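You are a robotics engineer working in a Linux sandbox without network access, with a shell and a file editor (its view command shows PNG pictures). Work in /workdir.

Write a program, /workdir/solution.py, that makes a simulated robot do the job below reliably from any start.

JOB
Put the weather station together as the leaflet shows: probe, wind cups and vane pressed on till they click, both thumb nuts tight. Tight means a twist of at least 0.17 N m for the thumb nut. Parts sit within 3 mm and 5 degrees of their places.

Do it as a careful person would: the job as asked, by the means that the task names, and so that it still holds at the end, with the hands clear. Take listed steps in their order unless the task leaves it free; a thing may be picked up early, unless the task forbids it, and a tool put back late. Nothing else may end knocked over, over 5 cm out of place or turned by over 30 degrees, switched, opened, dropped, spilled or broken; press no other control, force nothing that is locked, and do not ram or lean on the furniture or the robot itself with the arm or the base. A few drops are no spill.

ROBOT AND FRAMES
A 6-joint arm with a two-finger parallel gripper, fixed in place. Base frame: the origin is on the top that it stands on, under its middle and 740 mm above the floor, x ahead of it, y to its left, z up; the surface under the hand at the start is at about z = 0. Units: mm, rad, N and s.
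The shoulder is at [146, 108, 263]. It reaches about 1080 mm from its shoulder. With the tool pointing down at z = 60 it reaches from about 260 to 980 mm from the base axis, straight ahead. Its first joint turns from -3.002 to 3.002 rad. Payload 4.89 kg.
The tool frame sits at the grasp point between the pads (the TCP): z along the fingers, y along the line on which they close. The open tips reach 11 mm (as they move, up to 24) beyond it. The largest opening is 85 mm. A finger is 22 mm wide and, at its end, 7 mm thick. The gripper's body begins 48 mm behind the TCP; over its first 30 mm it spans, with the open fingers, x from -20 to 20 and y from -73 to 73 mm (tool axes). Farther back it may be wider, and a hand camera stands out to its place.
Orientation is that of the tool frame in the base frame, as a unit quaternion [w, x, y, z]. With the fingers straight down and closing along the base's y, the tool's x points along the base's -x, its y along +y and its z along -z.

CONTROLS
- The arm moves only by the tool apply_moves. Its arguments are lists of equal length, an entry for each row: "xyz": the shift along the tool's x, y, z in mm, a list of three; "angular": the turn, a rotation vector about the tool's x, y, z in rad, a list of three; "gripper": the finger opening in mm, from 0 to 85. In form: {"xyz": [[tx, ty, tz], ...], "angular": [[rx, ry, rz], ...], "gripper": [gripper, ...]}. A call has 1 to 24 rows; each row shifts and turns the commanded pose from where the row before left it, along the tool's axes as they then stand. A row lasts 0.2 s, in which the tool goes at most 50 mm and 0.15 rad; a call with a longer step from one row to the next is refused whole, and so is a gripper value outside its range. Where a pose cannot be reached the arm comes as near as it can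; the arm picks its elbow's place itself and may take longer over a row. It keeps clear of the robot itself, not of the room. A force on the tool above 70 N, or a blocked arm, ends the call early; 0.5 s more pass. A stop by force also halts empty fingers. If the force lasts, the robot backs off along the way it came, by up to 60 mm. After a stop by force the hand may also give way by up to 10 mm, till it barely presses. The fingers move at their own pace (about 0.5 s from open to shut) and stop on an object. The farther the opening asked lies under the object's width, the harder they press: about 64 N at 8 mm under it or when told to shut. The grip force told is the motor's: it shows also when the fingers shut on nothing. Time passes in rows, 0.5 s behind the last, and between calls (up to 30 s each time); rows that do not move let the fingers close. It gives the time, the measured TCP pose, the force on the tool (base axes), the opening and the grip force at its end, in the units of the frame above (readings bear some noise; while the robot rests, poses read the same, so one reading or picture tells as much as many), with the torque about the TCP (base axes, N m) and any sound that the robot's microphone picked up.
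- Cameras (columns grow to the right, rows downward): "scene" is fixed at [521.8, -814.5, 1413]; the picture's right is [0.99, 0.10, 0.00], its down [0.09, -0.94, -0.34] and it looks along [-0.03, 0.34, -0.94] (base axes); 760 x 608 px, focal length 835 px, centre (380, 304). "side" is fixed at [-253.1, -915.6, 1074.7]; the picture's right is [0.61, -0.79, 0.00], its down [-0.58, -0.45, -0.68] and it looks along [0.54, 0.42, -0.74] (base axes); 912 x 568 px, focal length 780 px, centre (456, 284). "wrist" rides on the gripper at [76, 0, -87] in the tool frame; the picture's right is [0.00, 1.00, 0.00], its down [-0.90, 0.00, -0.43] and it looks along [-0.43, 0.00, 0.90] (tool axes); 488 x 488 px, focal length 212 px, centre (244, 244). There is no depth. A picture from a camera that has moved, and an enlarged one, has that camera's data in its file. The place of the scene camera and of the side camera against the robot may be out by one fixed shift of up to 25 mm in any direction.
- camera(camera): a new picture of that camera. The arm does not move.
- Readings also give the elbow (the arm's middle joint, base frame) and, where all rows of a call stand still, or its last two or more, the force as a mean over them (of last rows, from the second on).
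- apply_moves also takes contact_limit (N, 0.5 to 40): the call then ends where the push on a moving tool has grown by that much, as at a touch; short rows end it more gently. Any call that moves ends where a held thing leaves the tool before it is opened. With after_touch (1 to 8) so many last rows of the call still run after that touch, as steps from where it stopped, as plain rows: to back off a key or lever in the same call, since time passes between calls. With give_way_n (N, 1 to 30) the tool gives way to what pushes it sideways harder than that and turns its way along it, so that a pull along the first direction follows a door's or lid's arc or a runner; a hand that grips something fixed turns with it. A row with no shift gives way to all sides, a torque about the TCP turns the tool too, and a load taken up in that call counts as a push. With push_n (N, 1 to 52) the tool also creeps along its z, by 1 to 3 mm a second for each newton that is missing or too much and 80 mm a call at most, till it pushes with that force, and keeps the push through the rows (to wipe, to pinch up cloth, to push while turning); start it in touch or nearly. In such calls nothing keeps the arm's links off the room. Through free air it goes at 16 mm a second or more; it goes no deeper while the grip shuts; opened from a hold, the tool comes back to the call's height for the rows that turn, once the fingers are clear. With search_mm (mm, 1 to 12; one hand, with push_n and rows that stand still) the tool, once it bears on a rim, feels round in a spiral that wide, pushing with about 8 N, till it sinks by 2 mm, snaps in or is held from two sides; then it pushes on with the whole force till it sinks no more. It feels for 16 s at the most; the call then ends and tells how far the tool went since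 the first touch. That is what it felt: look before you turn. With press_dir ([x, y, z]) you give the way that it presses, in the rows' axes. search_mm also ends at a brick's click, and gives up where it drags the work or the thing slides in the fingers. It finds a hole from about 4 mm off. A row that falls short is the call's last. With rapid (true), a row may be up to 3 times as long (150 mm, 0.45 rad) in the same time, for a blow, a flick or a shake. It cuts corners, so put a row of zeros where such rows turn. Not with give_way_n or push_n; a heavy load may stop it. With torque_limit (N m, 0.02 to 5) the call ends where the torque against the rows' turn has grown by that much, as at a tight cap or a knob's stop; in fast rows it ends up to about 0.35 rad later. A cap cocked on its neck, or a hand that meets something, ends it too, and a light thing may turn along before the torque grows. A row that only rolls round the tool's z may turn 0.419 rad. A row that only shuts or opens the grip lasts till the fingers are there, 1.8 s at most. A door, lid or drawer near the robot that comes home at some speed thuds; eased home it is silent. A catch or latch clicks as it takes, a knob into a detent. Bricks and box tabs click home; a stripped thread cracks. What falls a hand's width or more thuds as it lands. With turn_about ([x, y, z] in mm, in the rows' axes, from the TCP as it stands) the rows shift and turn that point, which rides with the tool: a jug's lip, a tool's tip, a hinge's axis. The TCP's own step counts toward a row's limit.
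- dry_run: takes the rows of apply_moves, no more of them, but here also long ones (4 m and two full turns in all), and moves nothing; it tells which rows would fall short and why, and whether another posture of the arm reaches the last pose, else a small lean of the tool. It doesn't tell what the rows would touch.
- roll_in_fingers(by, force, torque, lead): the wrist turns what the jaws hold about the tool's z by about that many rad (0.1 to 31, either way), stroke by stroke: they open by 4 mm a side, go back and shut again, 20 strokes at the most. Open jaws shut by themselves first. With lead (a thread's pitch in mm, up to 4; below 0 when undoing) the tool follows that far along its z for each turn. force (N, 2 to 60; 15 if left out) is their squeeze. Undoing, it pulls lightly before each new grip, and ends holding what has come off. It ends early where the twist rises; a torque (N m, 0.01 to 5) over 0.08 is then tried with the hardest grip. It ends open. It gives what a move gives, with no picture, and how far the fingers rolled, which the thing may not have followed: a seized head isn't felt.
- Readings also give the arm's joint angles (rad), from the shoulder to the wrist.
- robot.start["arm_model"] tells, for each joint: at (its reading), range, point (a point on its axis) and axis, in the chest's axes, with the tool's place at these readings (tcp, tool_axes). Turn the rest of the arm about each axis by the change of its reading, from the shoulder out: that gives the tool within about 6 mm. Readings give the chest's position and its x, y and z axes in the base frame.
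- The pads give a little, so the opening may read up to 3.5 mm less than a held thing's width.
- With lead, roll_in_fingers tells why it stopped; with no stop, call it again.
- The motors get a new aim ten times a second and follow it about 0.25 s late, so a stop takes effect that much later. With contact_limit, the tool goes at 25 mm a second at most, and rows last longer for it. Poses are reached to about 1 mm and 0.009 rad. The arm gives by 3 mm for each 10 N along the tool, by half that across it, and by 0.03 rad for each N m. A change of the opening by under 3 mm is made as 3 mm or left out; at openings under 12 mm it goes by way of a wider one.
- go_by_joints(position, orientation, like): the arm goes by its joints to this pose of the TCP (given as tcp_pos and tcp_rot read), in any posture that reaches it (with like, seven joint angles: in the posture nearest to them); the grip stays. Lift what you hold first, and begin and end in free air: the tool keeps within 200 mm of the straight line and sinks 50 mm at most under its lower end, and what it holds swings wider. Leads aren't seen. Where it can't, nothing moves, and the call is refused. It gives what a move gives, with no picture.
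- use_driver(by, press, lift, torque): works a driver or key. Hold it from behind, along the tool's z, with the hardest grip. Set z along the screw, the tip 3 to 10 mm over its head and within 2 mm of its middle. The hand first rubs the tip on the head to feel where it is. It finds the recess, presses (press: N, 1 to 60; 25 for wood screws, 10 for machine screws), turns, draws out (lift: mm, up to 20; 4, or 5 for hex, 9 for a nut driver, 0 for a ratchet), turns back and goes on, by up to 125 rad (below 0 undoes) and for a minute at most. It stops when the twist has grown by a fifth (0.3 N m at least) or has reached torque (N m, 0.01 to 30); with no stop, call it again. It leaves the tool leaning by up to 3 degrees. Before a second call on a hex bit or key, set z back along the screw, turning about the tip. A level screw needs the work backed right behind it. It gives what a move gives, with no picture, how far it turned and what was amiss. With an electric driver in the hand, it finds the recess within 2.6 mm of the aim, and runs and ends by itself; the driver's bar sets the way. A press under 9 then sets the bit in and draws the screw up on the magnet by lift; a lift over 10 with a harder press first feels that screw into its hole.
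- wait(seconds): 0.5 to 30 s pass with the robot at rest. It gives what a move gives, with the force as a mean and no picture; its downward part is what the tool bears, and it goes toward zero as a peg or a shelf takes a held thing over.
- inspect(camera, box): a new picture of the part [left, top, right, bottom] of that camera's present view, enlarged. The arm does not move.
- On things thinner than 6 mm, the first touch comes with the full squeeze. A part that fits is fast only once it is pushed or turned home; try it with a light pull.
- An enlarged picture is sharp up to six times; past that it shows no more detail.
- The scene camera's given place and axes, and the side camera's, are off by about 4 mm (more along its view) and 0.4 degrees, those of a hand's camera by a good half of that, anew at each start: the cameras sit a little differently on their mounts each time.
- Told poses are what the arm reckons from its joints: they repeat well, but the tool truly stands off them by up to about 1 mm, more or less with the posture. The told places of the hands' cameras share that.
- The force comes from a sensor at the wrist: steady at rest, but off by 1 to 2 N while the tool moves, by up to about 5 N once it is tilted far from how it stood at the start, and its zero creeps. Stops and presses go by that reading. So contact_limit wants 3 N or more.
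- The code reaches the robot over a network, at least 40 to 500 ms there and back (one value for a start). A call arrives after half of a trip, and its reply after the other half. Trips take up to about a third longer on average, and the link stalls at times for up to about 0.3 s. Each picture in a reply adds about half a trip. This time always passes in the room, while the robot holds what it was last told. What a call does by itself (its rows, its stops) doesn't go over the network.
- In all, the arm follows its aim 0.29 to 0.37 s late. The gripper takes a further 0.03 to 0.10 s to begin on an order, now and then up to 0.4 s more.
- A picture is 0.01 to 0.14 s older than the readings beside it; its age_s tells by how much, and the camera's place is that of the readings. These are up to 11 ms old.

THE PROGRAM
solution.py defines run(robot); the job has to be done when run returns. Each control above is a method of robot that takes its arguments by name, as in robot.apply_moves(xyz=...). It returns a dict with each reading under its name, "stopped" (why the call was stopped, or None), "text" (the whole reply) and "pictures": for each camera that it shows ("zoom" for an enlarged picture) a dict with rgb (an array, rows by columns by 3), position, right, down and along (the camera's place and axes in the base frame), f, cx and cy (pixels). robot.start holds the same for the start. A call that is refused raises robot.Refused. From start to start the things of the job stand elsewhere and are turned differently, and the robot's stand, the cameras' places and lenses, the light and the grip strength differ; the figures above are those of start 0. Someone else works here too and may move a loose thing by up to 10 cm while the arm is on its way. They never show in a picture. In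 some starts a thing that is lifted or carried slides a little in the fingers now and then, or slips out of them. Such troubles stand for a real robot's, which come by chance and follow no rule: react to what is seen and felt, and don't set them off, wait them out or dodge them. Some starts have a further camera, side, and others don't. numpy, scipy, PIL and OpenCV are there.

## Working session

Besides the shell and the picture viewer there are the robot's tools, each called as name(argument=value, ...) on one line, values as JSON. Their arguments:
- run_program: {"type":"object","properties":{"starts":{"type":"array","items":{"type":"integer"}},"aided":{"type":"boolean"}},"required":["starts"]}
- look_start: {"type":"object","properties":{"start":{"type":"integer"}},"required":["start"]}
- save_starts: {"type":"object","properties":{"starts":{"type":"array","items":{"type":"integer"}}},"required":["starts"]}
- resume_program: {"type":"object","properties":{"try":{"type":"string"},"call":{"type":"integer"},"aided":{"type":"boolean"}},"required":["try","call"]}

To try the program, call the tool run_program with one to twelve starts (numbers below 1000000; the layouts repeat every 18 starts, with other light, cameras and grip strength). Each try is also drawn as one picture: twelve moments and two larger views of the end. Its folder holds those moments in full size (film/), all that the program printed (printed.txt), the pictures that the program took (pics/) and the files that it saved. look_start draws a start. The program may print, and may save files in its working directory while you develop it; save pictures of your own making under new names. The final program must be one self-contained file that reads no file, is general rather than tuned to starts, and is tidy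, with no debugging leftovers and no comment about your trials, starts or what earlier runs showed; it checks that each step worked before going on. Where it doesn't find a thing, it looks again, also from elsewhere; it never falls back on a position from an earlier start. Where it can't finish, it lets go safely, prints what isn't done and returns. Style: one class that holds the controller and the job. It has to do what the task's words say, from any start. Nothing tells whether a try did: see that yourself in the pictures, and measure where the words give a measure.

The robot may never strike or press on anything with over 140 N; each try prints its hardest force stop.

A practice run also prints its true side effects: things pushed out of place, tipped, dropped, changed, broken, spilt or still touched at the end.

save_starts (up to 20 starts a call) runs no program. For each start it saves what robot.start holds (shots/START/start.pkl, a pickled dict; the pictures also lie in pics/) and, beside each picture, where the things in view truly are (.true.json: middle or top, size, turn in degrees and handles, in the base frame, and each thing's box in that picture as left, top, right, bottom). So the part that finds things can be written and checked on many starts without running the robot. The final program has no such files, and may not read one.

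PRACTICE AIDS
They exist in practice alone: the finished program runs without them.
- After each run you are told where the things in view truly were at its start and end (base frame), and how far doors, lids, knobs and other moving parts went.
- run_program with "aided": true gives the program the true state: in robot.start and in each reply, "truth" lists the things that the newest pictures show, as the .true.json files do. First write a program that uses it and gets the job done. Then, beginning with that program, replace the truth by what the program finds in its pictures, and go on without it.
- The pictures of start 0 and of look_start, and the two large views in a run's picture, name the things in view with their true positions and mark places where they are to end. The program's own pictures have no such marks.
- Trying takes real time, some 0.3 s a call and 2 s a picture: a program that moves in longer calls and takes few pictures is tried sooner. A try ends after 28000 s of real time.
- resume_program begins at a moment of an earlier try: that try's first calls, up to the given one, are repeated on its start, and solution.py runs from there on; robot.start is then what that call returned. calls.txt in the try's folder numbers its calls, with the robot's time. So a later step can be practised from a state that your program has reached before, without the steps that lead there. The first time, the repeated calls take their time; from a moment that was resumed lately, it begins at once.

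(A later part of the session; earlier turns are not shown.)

run_program(starts=[283,284,285,286,287,288,300,308], aided=true)

```text
start 283: the program ran to its end; ended at 1298 s after 623 calls; force stops 0; side effects: none; picture: runs/063_start283/film.png
truly, at the start (base frame, mm): weather station base middle [567.0, 143.0, 66.0], turned 45.0 degrees; louver plate middle [273.0, -95.0, 8.0], turned 66.0 degrees; louver plate middle [629.0, 22.0, 8.0], turned 31.0 degrees; louver plate middle [417.0, -153.0, 8.0], turned -29.0 degrees; solar lid middle [250.0, -235.0, 9.0], turned 167.0 degrees; rain funnel middle [665.0, 482.0, 30.0], turned -124.0 degrees; temperature probe middle [417.0, -18.0, 8.0], turned -149.0 degrees; thumb nut middle [431.0, 235.0, 7.0], turned 9.0 degrees; thumb nut middle [741.0, 118.0, 7.0], turned -131.0 degrees; wind cup wheel middle [786.0, 326.0, 25.0], turned 56.0 degrees; wind vane middle [933.0, 414.0, 14.0], turned -169.0 degrees; weather station leaflet middle [305.0, 339.0, 133.0], turned 45.0 degrees
truly, at the end (base frame, mm): weather station base middle [567.0, 143.0, 66.0], turned 45.0 degrees; louver plate middle [537.0, 113.0, 96.0], turned 45.0 degrees; louver plate middle [537.0, 113.0, 64.0], turned 45.0 degrees; louver plate middle [538.0, 113.0, 80.0], turned 45.0 degrees; solar lid middle [537.0, 113.0, 113.0], turned -135.0 degrees; rain funnel middle [598.0, 173.0, 94.0], turned 13.0 degrees; temperature probe middle [537.0, 113.0, 80.0], turned -92.0 degrees; thumb nut middle [515.0, 136.0, 133.0], turned 117.0 degrees; thumb nut middle [560.0, 91.0, 133.0], turned -63.0 degrees; wind cup wheel middle [469.0, 45.0, 120.0], turned 45.0 degrees; wind vane middle [675.0, 251.0, 120.0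], turned 45.0 degrees; weather station leaflet middle [305.0, 339.0, 133.0], turned 45.0 degrees
louver plate 1: it has slipped out of the fingers
thumb nut 1: DROPPED 1
thumb nut 2: DROPPED 1
rain funnel: DROPPED 1
rain funnel: it has slipped out of the fingers
The weather station is assembled.

start 284: the program ran to its end; ended at 649 s after 392 calls; force stops 0; side effects: none; picture: runs/063_start284/film.png
truly, at the start (base frame, mm): weather station base middle [315.0, 490.0, 66.0], turned 91.0 degrees; louver plate middle [442.0, 395.0, 8.0], turned -51.0 degrees; louver plate middle [395.0, 224.0, 8.0], turned 179.0 degrees; louver plate middle [165.0, 444.0, 8.0], turned -14.0 degrees; solar lid middle [414.0, 96.0, 9.0], turned -86.0 degrees; rain funnel middle [460.0, 633.0, 30.0], turned -161.0 degrees; temperature probe middle [317.0, 210.0, 8.0], turned 51.0 degrees; thumb nut middle [420.0, 528.0, 7.0], turned 119.0 degrees; thumb nut middle [475.0, 482.0, 7.0], turned -91.0 degrees; wind cup wheel middle [322.0, 828.0, 25.0], turned -174.0 degrees; wind vane middle [168.0, 911.0, 14.0], turned 141.0 degrees
truly, at the end (base frame, mm): weather station base middle [315.0, 490.0, 66.0], turned 91.0 degrees; louver plate middle [316.0, 448.0, 64.0], turned -89.0 degrees; louver plate middle [315.0, 448.0, 96.0], turned 91.0 degrees; louver plate middle [315.0, 448.0, 80.0], turned -89.0 degrees; solar lid middle [315.0, 447.0, 113.0], turned -89.0 degrees; rain funnel middle [314.0, 533.0, 94.0], turned 170.0 degrees; temperature probe middle [316.0, 448.0, 81.0], turned -92.0 degrees; thumb nut middle [347.0, 448.0, 133.0], turned 121.0 degrees; thumb nut middle [283.0, 447.0, 133.0], turned 171.0 degrees; wind cup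 wheel middle [306.0, 331.0, 120.0], turned -148.0 degrees; wind vane middle [311.0, 643.0, 120.0], turned 91.0 degrees
thumb nut 2: DROPPED 1
The weather station is assembled.

start 285: the program ran to its end; ended at 847 s after 477 calls; force stops 0; side effects: none; picture: runs/063_start285/film.png
truly, at the start (base frame, mm): weather station base middle [297.0, -462.0, 66.0], turned 90.0 degrees; louver plate middle [260.0, -844.0, 8.0], turned 82.0 degrees; louver plate middle [413.0, -599.0, 8.0], turned 12.0 degrees; louver plate middle [410.0, -772.0, 8.0], turned 41.0 degrees; solar lid middle [250.0, -927.0, 9.0], turned -91.0 degrees; rain funnel middle [155.0, -401.0, 30.0], turned -151.0 degrees; temperature probe middle [490.0, -591.0, 8.0], turned 9.0 degrees; thumb nut middle [163.0, -521.0, 7.0], turned -50.0 degrees; thumb nut middle [438.0, -446.0, 7.0], turned -12.0 degrees; wind cup wheel middle [449.0, -290.0, 25.0], turned -8.0 degrees; wind vane middle [363.0, -71.0, 14.0], turned 141.0 degrees; weather station leaflet middle [-9.0, -518.0, 133.0], turned 91.0 degrees; probe holder middle [260.0, -750.0, 12.0], turned 90.0 degrees
truly, at the end (base frame, mm): weather station base middle [297.0, -462.0, 66.0], turned 90.0 degrees; louver plate middle [297.0, -504.0, 96.0], turned 90.0 degrees; louver plate middle [296.0, -504.0, 64.0], turned 90.0 degrees; louver plate middle [298.0, -504.0, 80.0], turned 90.0 degrees; solar lid middle [297.0, -504.0, 113.0], turned -90.0 degrees; rain funnel middle [297.0, -419.0, 94.0], turned 179.0 degrees; temperature probe middle [297.0, -504.0, 80.0], turned 108.0 degrees; thumb nut middle [329.0, -504.0, 133.0], turned -28.0 degrees; thumb nut middle [265.0, -504.0, 133.0], turned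 134.0 degrees; wind cup wheel middle [310.0, -621.0, 120.0], turned -29.0 degrees; wind vane middle [296.0, -309.0, 120.0], turned 90.0 degrees; weather station leaflet middle [-9.0, -518.0, 133.0], turned 91.0 degrees
thumb nut 1: DROPPED 1
thumb nut 2: DROPPED 1
The weather station is assembled.

start 286: the program ran to its end; ended at 877 s after 468 calls; force stops 0; side effects: none; picture: runs/063_start286/film.png
truly, at the start (base frame, mm): weather station base middle [497.0, 143.0, 66.0], turned 45.0 degrees; louver plate middle [281.0, 117.0, 8.0], turned 108.0 degrees; louver plate middle [419.0, -115.0, 8.0], turned -168.0 degrees; louver plate middle [264.0, -135.0, 8.0], turned 63.0 degrees; solar lid middle [225.0, -300.0, 9.0], turned 125.0 degrees; rain funnel middle [656.0, 372.0, 30.0], turned -129.0 degrees; temperature probe middle [424.0, 249.0, 8.0], turned 168.0 degrees; thumb nut middle [510.0, 323.0, 7.0], turned -4.0 degrees; thumb nut middle [508.0, 34.0, 7.0], turned -75.0 degrees; wind cup wheel middle [762.0, 296.0, 25.0], turned 157.0 degrees; wind vane middle [817.0, 483.0, 14.0], turned -33.0 degrees; weather station leaflet middle [224.0, 345.0, 133.0], turned 41.0 degrees
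truly, at the end (base frame, mm): weather station base middle [497.0, 143.0, 66.0], turned 45.0 degrees; louver plate middle [467.0, 114.0, 96.0], turned 45.0 degrees; louver plate middle [467.0, 113.0, 64.0], turned -135.0 degrees; louver plate middle [467.0, 112.0, 80.0], turned 45.0 degrees; solar lid middle [466.0, 113.0, 113.0], turned -135.0 degrees; rain funnel middle [527.0, 173.0, 94.0], turned -84.0 degrees; temperature probe middle [467.0, 114.0, 80.0], turned 65.0 degrees; thumb nut middle [444.0, 136.0, 133.0], turned 59.0 degrees; thumb nut middle [489.0, 91.0, 133.0], turned 120.0 degrees; wind cup wheel middle [376.0, 39.0, 120.0], turned 165.0 degrees; wind vane middle [605.0, 251.0, 120.0], turned 45.0 degrees
thumb nut 1: DROPPED 1
thumb nut 2: DROPPED 1
The weather station is assembled.

start 287: the program ran to its end; ended at 1137 s after 490 calls; force stops 0; side effects: station nut on the floor; picture: runs/063_start287/film.png
truly, at the start (base frame, mm): weather station base middle [578.0, 155.0, 66.0], turned 50.0 degrees; louver plate middle [279.0, -91.0, 8.0], turned -52.0 degrees; louver plate middle [538.0, -57.0, 8.0], turned 119.0 degrees; louver plate middle [437.0, -167.0, 8.0], turned 147.0 degrees; solar lid middle [220.0, -235.0, 9.0], turned 141.0 degrees; rain funnel middle [789.0, 201.0, 30.0], turned 60.0 degrees; temperature probe middle [356.0, 73.0, 8.0], turned 115.0 degrees; thumb nut middle [453.0, 291.0, 7.0], turned 10.0 degrees; thumb nut middle [663.0, 96.0, 7.0], turned 41.0 degrees; wind cup wheel middle [870.0, 533.0, 25.0], turned -33.0 degrees; wind vane middle [811.0, 393.0, 14.0], turned 145.0 degrees; weather station leaflet middle [347.0, 410.0, 133.0], turned 50.0 degrees
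truly, at the end (base frame, mm): weather station base middle [578.0, 155.0, 66.0], turned 50.0 degrees; louver plate middle [551.0, 123.0, 96.0], turned 50.0 degrees; louver plate middle [550.0, 122.0, 64.0], turned 50.0 degrees; louver plate middle [550.0, 123.0, 80.0], turned -130.0 degrees; solar lid middle [551.0, 123.0, 113.0], turned -130.0 degrees; rain funnel middle [789.0, 201.0, 30.0], turned 60.0 degrees; temperature probe middle [551.0, 123.0, 80.0], turned -136.0 degrees; thumb nut middle [2240.0, -968.0, -728.0], turned 139.0 degrees; thumb nut middle [575.0, 102.0, 133.0], turned -60.0 degrees; wind cup wheel middle [870.0, 533.0, 25.0], turned -33.0 degrees; wind vane middle [811.0, 393.0, 14.0], turned 145.0 degrees
thumb nut 2: DROPPED 1
thumb nut 2: it has slipped out of the fingers
thumb nut 2: no loose nut is to be seen
thumb nut 2: no loose nut is to be seen
thumb nut 2: no loose nut is to be seen
thumb nut 2: no loose nut is to be seen
Stopped: the thumb nut 2 could not be fitted. Not done: thumb nut 2, rain funnel, wind cups, wind vane.

start 288: the program ran to its end; ended at 792 s after 471 calls; force stops 0; side effects: none; picture: runs/063_start288/film.png
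truly, at the start (base frame, mm): weather station base middle [503.0, -250.0, 66.0], turned 0.0 degrees; louver plate middle [368.0, -141.0, 8.0], turned 107.0 degrees; louver plate middle [238.0, -333.0, 8.0], turned 13.0 degrees; louver plate middle [126.0, -351.0, 8.0], turned 126.0 degrees; solar lid middle [338.0, -370.0, 9.0], turned 165.0 degrees; rain funnel middle [812.0, -251.0, 30.0], turned 124.0 degrees; temperature probe middle [96.0, -292.0, 8.0], turned -34.0 degrees; thumb nut middle [481.0, -134.0, 7.0], turned -12.0 degrees; thumb nut middle [575.0, -434.0, 7.0], turned -162.0 degrees; wind cup wheel middle [756.0, -392.0, 25.0], turned 178.0 degrees; wind vane middle [908.0, -117.0, 14.0], turned 15.0 degrees; weather station leaflet middle [553.0, 37.0, 133.0], turned -7.0 degrees; probe holder middle [250.0, -210.0, 12.0], turned 0.0 degrees
truly, at the end (base frame, mm): weather station base middle [503.0, -250.0, 66.0], turned 0.0 degrees; louver plate middle [461.0, -250.0, 96.0], turned 0.0 degrees; louver plate middle [461.0, -250.0, 80.0], turned 0.0 degrees; louver plate middle [460.0, -250.0, 64.0], turned 180.0 degrees; solar lid middle [461.0, -250.0, 113.0], turned -180.0 degrees; rain funnel middle [545.0, -250.0, 94.0], turned 135.0 degrees; temperature probe middle [460.0, -250.0, 80.0], turned 175.0 degrees; thumb nut middle [460.0, -218.0, 133.0], turned 101.0 degrees; thumb nut middle [460.0, -282.0, 133.0], turned -161.0 degrees; wind cup wheel middle [343.0, -262.0, 120.0], turned -120.0 degrees; wind vane middle [655.0, -250.0, 120.0], turned 0.0 degrees; weather station leaflet middle [553.0, 37.0, 133.0], turned -7.0 degrees
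thumb nut 2: DROPPED 1
rain funnel: DROPPED 1
The weather station is assembled.

start 300: the program ran to its end; ended at 1035 s after 537 calls; force stops 0; side effects: none; picture: runs/063_start300/film.png
truly, at the start (base frame, mm): weather station base middle [567.0, 131.0, 66.0], turned 46.0 degrees; louver plate middle [222.0, -8.0, 8.0], turned 118.0 degrees; louver plate middle [566.0, -51.0, 8.0], turned -31.0 degrees; louver plate middle [354.0, -136.0, 8.0], turned -40.0 degrees; solar lid middle [323.0, -288.0, 9.0], turned -134.0 degrees; rain funnel middle [533.0, 366.0, 30.0], turned 23.0 degrees; temperature probe middle [656.0, 58.0, 8.0], turned -27.0 degrees; thumb nut middle [466.0, 193.0, 7.0], turned 54.0 degrees; thumb nut middle [447.0, 256.0, 7.0], turned -175.0 degrees; wind cup wheel middle [849.0, 200.0, 25.0], turned -7.0 degrees; wind vane middle [963.0, 429.0, 14.0], turned -115.0 degrees; probe holder middle [361.0, -7.0, 12.0], turned 45.0 degrees; weather station leaflet middle [371.0, 422.0, 133.0], turned 45.0 degrees
truly, at the end (base frame, mm): weather station base middle [567.0, 131.0, 66.0], turned 46.0 degrees; louver plate middle [538.0, 100.0, 80.0], turned -134.0 degrees; louver plate middle [537.0, 100.0, 64.0], turned -134.0 degrees; louver plate middle [538.0, 100.0, 96.0], turned 46.0 degrees; solar lid middle [537.0, 100.0, 113.0], turned -134.0 degrees; rain funnel middle [597.0, 162.0, 94.0], turned 39.0 degrees; temperature probe middle [538.0, 101.0, 81.0], turned -134.0 degrees; thumb nut middle [561.0, 78.0, 133.0], turned 91.0 degrees; thumb nut middle [514.0, 123.0, 133.0], turned -29.0 degrees; wind cup wheel middle [465.0, 8.0, 120.0], turned -74.0 degrees; wind vane middle [672.0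, 242.0, 120.0], turned 46.0 degrees; weather station leaflet middle [371.0, 422.0, 133.0], turned 45.0 degrees
louver plate 2: it has slipped out of the fingers
louver plate 2: the plate is not on the station
thumb nut 1: DROPPED 1
thumb nut 2: DROPPED 1
The weather station is assembled.

start 308: the program ran to its end; ended at 762 s after 454 calls; force stops 0; side effects: none; picture: runs/063_start308/film.png
truly, at the start (base frame, mm): weather station base middle [600.0, 122.0, 66.0], turned -136.0 degrees; louver plate middle [233.0, -118.0, 8.0], turned -47.0 degrees; louver plate middle [465.0, -98.0, 8.0], turned -110.0 degrees; louver plate middle [436.0, -232.0, 8.0], turned 8.0 degrees; solar lid middle [213.0, -297.0, 9.0], turned 15.0 degrees; rain funnel middle [571.0, 272.0, 30.0], turned -2.0 degrees; temperature probe middle [560.0, -70.0, 8.0], turned -99.0 degrees; thumb nut middle [438.0, 89.0, 7.0], turned -120.0 degrees; thumb nut middle [688.0, 37.0, 7.0], turned 0.0 degrees; wind cup wheel middle [871.0, 290.0, 25.0], turned -53.0 degrees; wind vane middle [796.0, 480.0, 14.0], turned 171.0 degrees; probe holder middle [361.0, -7.0, 12.0], turned 45.0 degrees; weather station leaflet middle [380.0, 412.0, 133.0], turned 58.0 degrees
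truly, at the end (base frame, mm): weather station base middle [600.0, 122.0, 66.0], turned -136.0 degrees; louver plate middle [630.0, 151.0, 96.0], turned -136.0 degrees; louver plate middle [631.0, 151.0, 80.0], turned -136.0 degrees; louver plate middle [630.0, 152.0, 64.0], turned 44.0 degrees; solar lid middle [631.0, 151.0, 113.0], turned 44.0 degrees; rain funnel middle [569.0, 93.0, 94.0], turned -78.0 degrees; temperature probe middle [630.0, 151.0, 80.0], turned -136.0 degrees; thumb nut middle [608.0, 174.0, 133.0], turned -167.0 degrees; thumb nut middle [653.0, 128.0, 133.0], turned -156.0 degrees; wind cup wheel middle [723.0, 224.0, 120.0], turned -16.0 degrees; wind vane middle [490.0, 16.0, 120.0], turned -137.0 degrees; probe holder middle [361.0, -7.0, 12.0], turned 45.0 degrees
thumb nut 2: DROPPED 1
The weather station is assembled.
```

```bash
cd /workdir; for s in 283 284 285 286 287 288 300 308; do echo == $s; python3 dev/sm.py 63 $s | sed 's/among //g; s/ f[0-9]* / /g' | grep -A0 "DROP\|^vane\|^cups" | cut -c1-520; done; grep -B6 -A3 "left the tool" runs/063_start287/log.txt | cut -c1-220
```

```text
== 283
   *DROP to 90.0 .97 h.95 L32 RECOVER .65 0.77 lean 90.0 0.77 lean 90.0 .99 h1 L39 | .76 h.99 h.09 H [-0.1 -0.5 5.5] .76 seen [-0.2 -32.3 125.7] -0.0 fast False TIGHTEN .75 seen [-0.1 -32.2 125.7] -0.0 t143
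--
   *DROP to 90.0 .97 h.93 L32 RECOVER .52 0.9 lean 90.0 0.9 lean 90.0 1 h.96 L39 | .69 h.91 h.27 H [-0.4 -0.6 5.4] .67 seen [-0.1 32.2 125.7] -0.0 fast False TIGHTEN .69 seen [-0. 31.9 125.7] -0.0 t151
--
   *DROP to 90.0 .98 h.99 L32 RECOVER .60 0.92 lean 90.0 0.92 lean 90.0 .90 h.92 L39 | [it has slipped out of the fingers') tcp [581. 267. 87.] F [ 0.2 1.4 -0] RECOVER .62 0.89 lean 0.0 0.88 lean 0.0 .98 h.93 L0 | .83 h.95 h.35 H [0.1 -0.4 0.1] 1 seen [85.2 -0.1 64. ] 0.0 t171
cups#489: .85 .81 h.81 L6 | .68 h.72 h.69 H [0.1 -0.4 1.6] 0.76 lean 0.0 seen [-109.8 -0.6 96.6] 0.1 fast False PRESS_HOME top 1.14 SNAP 0.77 lean 0.0 seen [-109.5 -0.3 95. ] 0.2 t100
vane#542: .72 .80 h.71 L16 PUT_DOWN .88 .84 h.79 L54 | .73 h.83 h.23 H [0.4 0.6 1.3] 0.8 lean 0.0 seen [195.3 0.7 96.6] -0.6 fast False PRESS_HOME top 1.26 SNAP 0.76 lean 0.0 seen [195.1 0.2 95. ] -0.6 t131 TRUTH []
== 284
   *DROP to 90.0 .97 h.97 L32 RECOVER .74 0.83 lean 90.0 0.83 lean 90.0 1 h.91 L39 | .77 h.92 h.58 H [-0.9 -0.8 5.6] .72 seen [0.3 31.9 125.7] -0.0 fast False TIGHTEN .74 seen [0.3 31.9 125.7] -0.0 t127
--
cups#283: .87 .81 h.75 L0 | .71 h.79 h.62 H [-0.2 0.5 1.3] 0.83 lean 0.0 seen [-110.2 0.3 96.6] 0.2 fast False PRESS_HOME top 0.6 SNAP 0.83 lean 0.0 seen [-109.8 -0.1 95. ] 0.2 t98
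vane#329: .69 .69 h.74 L8 PUT_DOWN .82 .86 h.85 L42 | .90 h.86 h.46 H [-0.4 -0.2 1.3] 0.83 lean 0.0 seen [195. -0.5 96.6] -0.5 fast False PRESS_HOME top 0.82 SNAP 0.77 lean 0.0 seen [195.3 -0.5 95. ] -0.6 t111 TRUTH []
== 285
   *DROP to 90.0 .97 h.93 L32 RECOVER .63 0.83 lean 90.0 0.82 lean 90.0 .99 h.98 L46 | .75 h.90 h.31 H [0.2 -0. 6.1] .93 seen [-0.5 -32. 125.7] -0.0 fast False TIGHTEN .95 seen [-0.2 -32.2 125.7] -0.0 t128
--
   *DROP to 90.0 .96 h.95 L32 RECOVER .60 0.8 lean 90.0 0.81 lean 90.0 1 h.99 L46 | .77 h.89 h.45 H [-0.5 -0.6 5.9] .98 seen [0.3 31.8 125.7] 0.0 fast False TIGHTEN .96 seen [0.2 31.8 125.7] 0.0 t188
--
cups#355: .85 .81 h.89 L0 | .78 h.97 h.26 H [0.3 -0.2 1.6] 0.83 lean 0.0 seen [-109.9 -0.2 96.6] 0.2 fast False PRESS_HOME top 1.25 SNAP 0.87 lean 0.0 seen [-109.7 0.1 95. ] 0.2 t80
vane#403: .90 .85 h.87 L54 | .70 h.80 h.32 H [0.4 -0.3 0.8] 0.8 lean 0.0 seen [194.9 -0.2 96.6] -120.5 fast False .72 h.66 L12 | .68 h.77 h.26 H [-0.3 0.5 2. ] 0.84 lean 0.0 seen [194.8 0.3 96.6] -0.1 fast False PRESS_HOME top 0.85 SNAP 0.84 lean 0.0 seen [195. -0.1 95. ] -0.1 t128 TRUTH []
== 286
   *DROP to 90.0 .99 h.93 L32 RECOVER .56 0.78 lean 90.0 0.78 lean 90.0 .99 h1 L39 | .62 h.99 h.64 .58 h1 h.97 H [-0.1 0.2 5.5] .76 seen [0.1 -32. 125.7] 0.0 fast False TIGHTEN .73 seen [0.2 -32.2 125.7] 0.0 t136
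--
   *DROP to 90.0 .97 h.98 L32 RECOVER .59 0.78 lean 90.0 0.78 lean 90.0 .97 h1 L39 | .74 h.96 h.10 H [-0.1 0.1 5.3] .77 seen [0.1 32.2 125.7] 0.0 fast False TIGHTEN .75 seen [0.2 32. 125.7] 0.0 t128
--
cups#375: .81 .86 h.79 L12 | .75 h.73 h.35 H [0.3 0.2 1.5] 0.72 lean 0.0 seen [-109.7 0.3 96.6] 0.2 fast False PRESS_HOME top 1.25 SNAP 0.73 lean 0.0 seen [-109.8 -0.3 95. ] 0.1 t97
vane#421: .71 .71 h.76 L39 | .70 h.82 h.35 H [-0.2 -0.4 0.5] 0.7 lean 0.0 seen [194.8 -0.3 96.6] -0.4 fast False PRESS_HOME top 1.04 SNAP 0.66 lean 0.0 seen [195.1 -0.4 95. ] -0.4 t102 TRUTH 
== 287
   *DROP to 90.0 .96 h.93 L32 RECOVER .69 0.91 lean 90.0 0.91 lean 90.0 1 h.93 L39 | THUD, THUD [it has slipped out of the fingers') tcp [635. 166. 260.] F [-0.3 0.4 -] RECOVER THUD, THUD, THUD .71 SURVEY [no loose nut is to be seen') tcp [754. 536. 177.] F [ 0. -0.8 -0.9]] RECOVER .64 SURVEY [no loose nut is to be seen') tcp [774. 542. 181.] F [ 0.1 -0.7 -0.6]] RECOVER .63 SURVEY [no loose nut is to be seen') tcp [734. 542. 173.] F [-0.3 -0.6 -0.6]] RECOVER .63 SURVEY [no loose nut is to be seen') tcp [788. 555. 1
== 288
   *DROP to 90.0 .98 h.94 L32 RECOVER .65 0.85 lean 90.0 0.85 lean 90.0 .99 h.94 L40 | .53 h.96 h.03 H [0. -0.4 5.3] .70 seen [0.5 32.1 125.7] 0.0 fast False TIGHTEN .69 seen [0.5 32.1 125.7] 0.0 t141
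--
   *DROP to 90.0 .85 h.95 L33 RECOVER .52 0.84 lean 90.0 0.83 lean 90.0 .76 h.89 L40 | .75 h.85 h.08 H [-0.1 -0.3 0.4] .96 seen [85.2 0.1 64. ] 0.0 t137
cups#338: .85 .74 h.85 L6 | .67 h.73 h.25 H [-0.2 0.1 1.7] 0.68 lean 0.0 seen [-110.3 -0.5 96.6] 120.0 fast False PRESS_HOME top 1.31 SNAP 0.69 lean 0.0 seen [-109.8 -0.1 95. ] 120.0 t88
vane#387: .67 .70 h.80 L42 | .70 h.56 h.26 H [0.8 -0.1 1.1] 0.55 lean 0.0 seen [194.3 -0.8 96.6] 119.9 fast False .57 h.67 L0 | .62 h.61 h.13 H [-0.3 0.9 1.4] 0.68 lean 0.0 seen [195.1 0.2 96.6] -0.2 fast False PRESS_HOME top 1.22 SNAP 0.62 lean 0.0 seen [194.7 0.2 95. ] -0.1 t143 TRUTH []
== 300
   *DROP to 90.0 .97 h.95 L32 RECOVER .66 0.8 lean 90.0 0.8 lean 90.0 .98 h.92 L39 | .56 h.87 h.92 .60 h.98 h.97 H [0.4 0.7 5.4] .67 seen [-0.3 -32. 125.7] 0.0 fast False TIGHTEN .71 seen [-0.3 -31.9 125.7] 0.0 t163
--
   *DROP to 90.0 .96 h.92 L32 RECOVER .60 0.76 lean 90.0 0.76 lean 90.0 .95 h.91 L39 | .64 h.73 h.07 H [0.4 0.3 5.4] .74 seen [-0. 31.9 125.7] 0.0 fast False TIGHTEN .78 seen [0.1 31.8 125.7] 0.0 t152
--
cups#436: .84 .86 h.76 L6 | .69 h.70 h.23 H [0.5 -0.1 1.2] 0.67 lean 0.0 seen [-109.9 0.1 96.6] 0.0 fast False PRESS_HOME top 0.86 SNAP 0.73 lean 0.0 seen [-109.9 -0.1 95. ] 0.0 t98
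vane#486: .68 .84 h.12 h.38 h.21 h.18 h.40 h.39 h.12 h.41 h.11 h.13 h.25 h.29 h.14 h.09 h.08 h.20 h.12 h.08 h.09 L54 | .64 h.46 h.13 h.38 h.67 h.67 h.72 h.70 h.39 h.68 h.67 h.37 h.70 h.24 h.29 h.24 h.24 h.31 h.25 h.21 h.15 H [0.1 0.2 1.2] 0.68 lean 0.0 seen [194.7 0.3 96.6] -0.0 fast False PRESS_HOME top 0.97 SNAP 0.67 lean 0.0 seen [195. 0.1 95. ] -0.1 t114 TRUTH []
== 308
   *DROP to 90.0 .96 h.84 L32 RECOVER .52 0.86 lean 90.0 0.86 lean 90.0 .99 h.92 L39 | .60 h.99 h.67 H [0.2 -0.7 5.8] .60 seen [0.4 32.4 125.7] 0.0 fast False TIGHTEN .59 seen [0.4 32.1 125.7] -0.0 t114
--
cups#353: .87 .80 h.84 L0 | .73 h.81 h.20 H [0.4 -0.5 0.7] 0.84 lean 0.0 seen [-110.1 -0.1 96.6] -120.1 fast False PRESS_HOME top 1.07 SNAP 0.83 lean 0.0 seen [-110.3 0.1 95. ] -119.9 t99
vane#400: .59 .79 h.78 L10 | .66 h.72 h.20 H [-0. -0.5 0.7] 0.63 lean 0.0 seen [195.3 0.1 96.6] -1.1 fast False PRESS_HOME top 1.17 SNAP 0.67 lean 0.0 seen [194.9 -0.3 95. ] -1.1 t95 TRUTH []
  fit64 measure 1.00 [-0.06 -0.14  0.  ] [-0.     0.     0.004] 
  fit65 refit 0.93 [-0.17  0.04  0.71] [ 0.     0.035 -0.001] [0.]
  held nut 0.93 err [ 0.7  1.1 -0.5] lean 92.0 90
  width 24.4 lean 39.0
>set_on thumb nut 2  #288
>check_station thumb nut 2  #288
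  #290 t592.4 apply_moves {} z[635.0, 165.5, 259.8] F[-0.3, 0.4, -0.7] T[-0.07, -0.13, -0.09] w17.6 stop=stopped in row 6: the held thing left the tool {'heard': 'thud, thud'}
!check_station RuntimeError('it has slipped out of the fingers') tcp [635. 166. 260.] F [-0.3  0.4 -0.7]
!set_on RuntimeError('it has slipped out of the fingers') tcp [635. 166. 260.] F [-0.3  0.4 -0.7]
>recover thumb nut 2 #290
```

```bash
cd /workdir && ls && ls dev dev/src && wc -l dev/src/*.py && awk 'length>120' dev/src/*.py && cat dev/mk.sh
```

```text
__pycache__
dev
pics
runs
shots
solution.py
start0
dev:
col.py
col2.py
d1.py
d2.py
d3.py
d4.py
d5.py
d6.py
d7.py
d8.py
dims.py
drop.py
drop2.py
drop3.py
e1.py
e10.py
e2.py
e3.py
e4.py
e5.py
e6.py
e7.py
e8.py
e9.py
ends.py
final_061.py
fix0.pkl
fm.py
fun.py
hooks.py
lib0.py
load.py
mk.sh
mkscenes.py
mont.py
nut.py
pm.py
resume.txt
scenes.pkl
sm.py
src
src_027
src_043
src_053
src_055
src_060
st.py
sub.py
t_aloft.py
t_arm.py
t_col.py
t_det.py
t_edge.py
t_fall.py
t_gap.py
t_leaf.py
t_near.py
t_nut.py
t_nut2.py
t_pl.py
t_plan.py
t_rail.py
t_st.py
t_stand.py
t_yaw.py
tri.py
view

dev/src:
10_geom.py
20_parts.py
25_arm.py
30_vision.py
40_detect.py
50_plan.py
60_ctrl.py
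   213 dev/src/10_geom.py
   162 dev/src/20_parts.py
   115 dev/src/25_arm.py
   113 dev/src/30_vision.py
   200 dev/src/40_detect.py
   142 dev/src/50_plan.py
  1035 dev/src/60_ctrl.py
  1980 total
#!/bin/sh
cd /workdir; cat dev/src/*.py $* > solution.py; python3 -m py_compile solution.py
```

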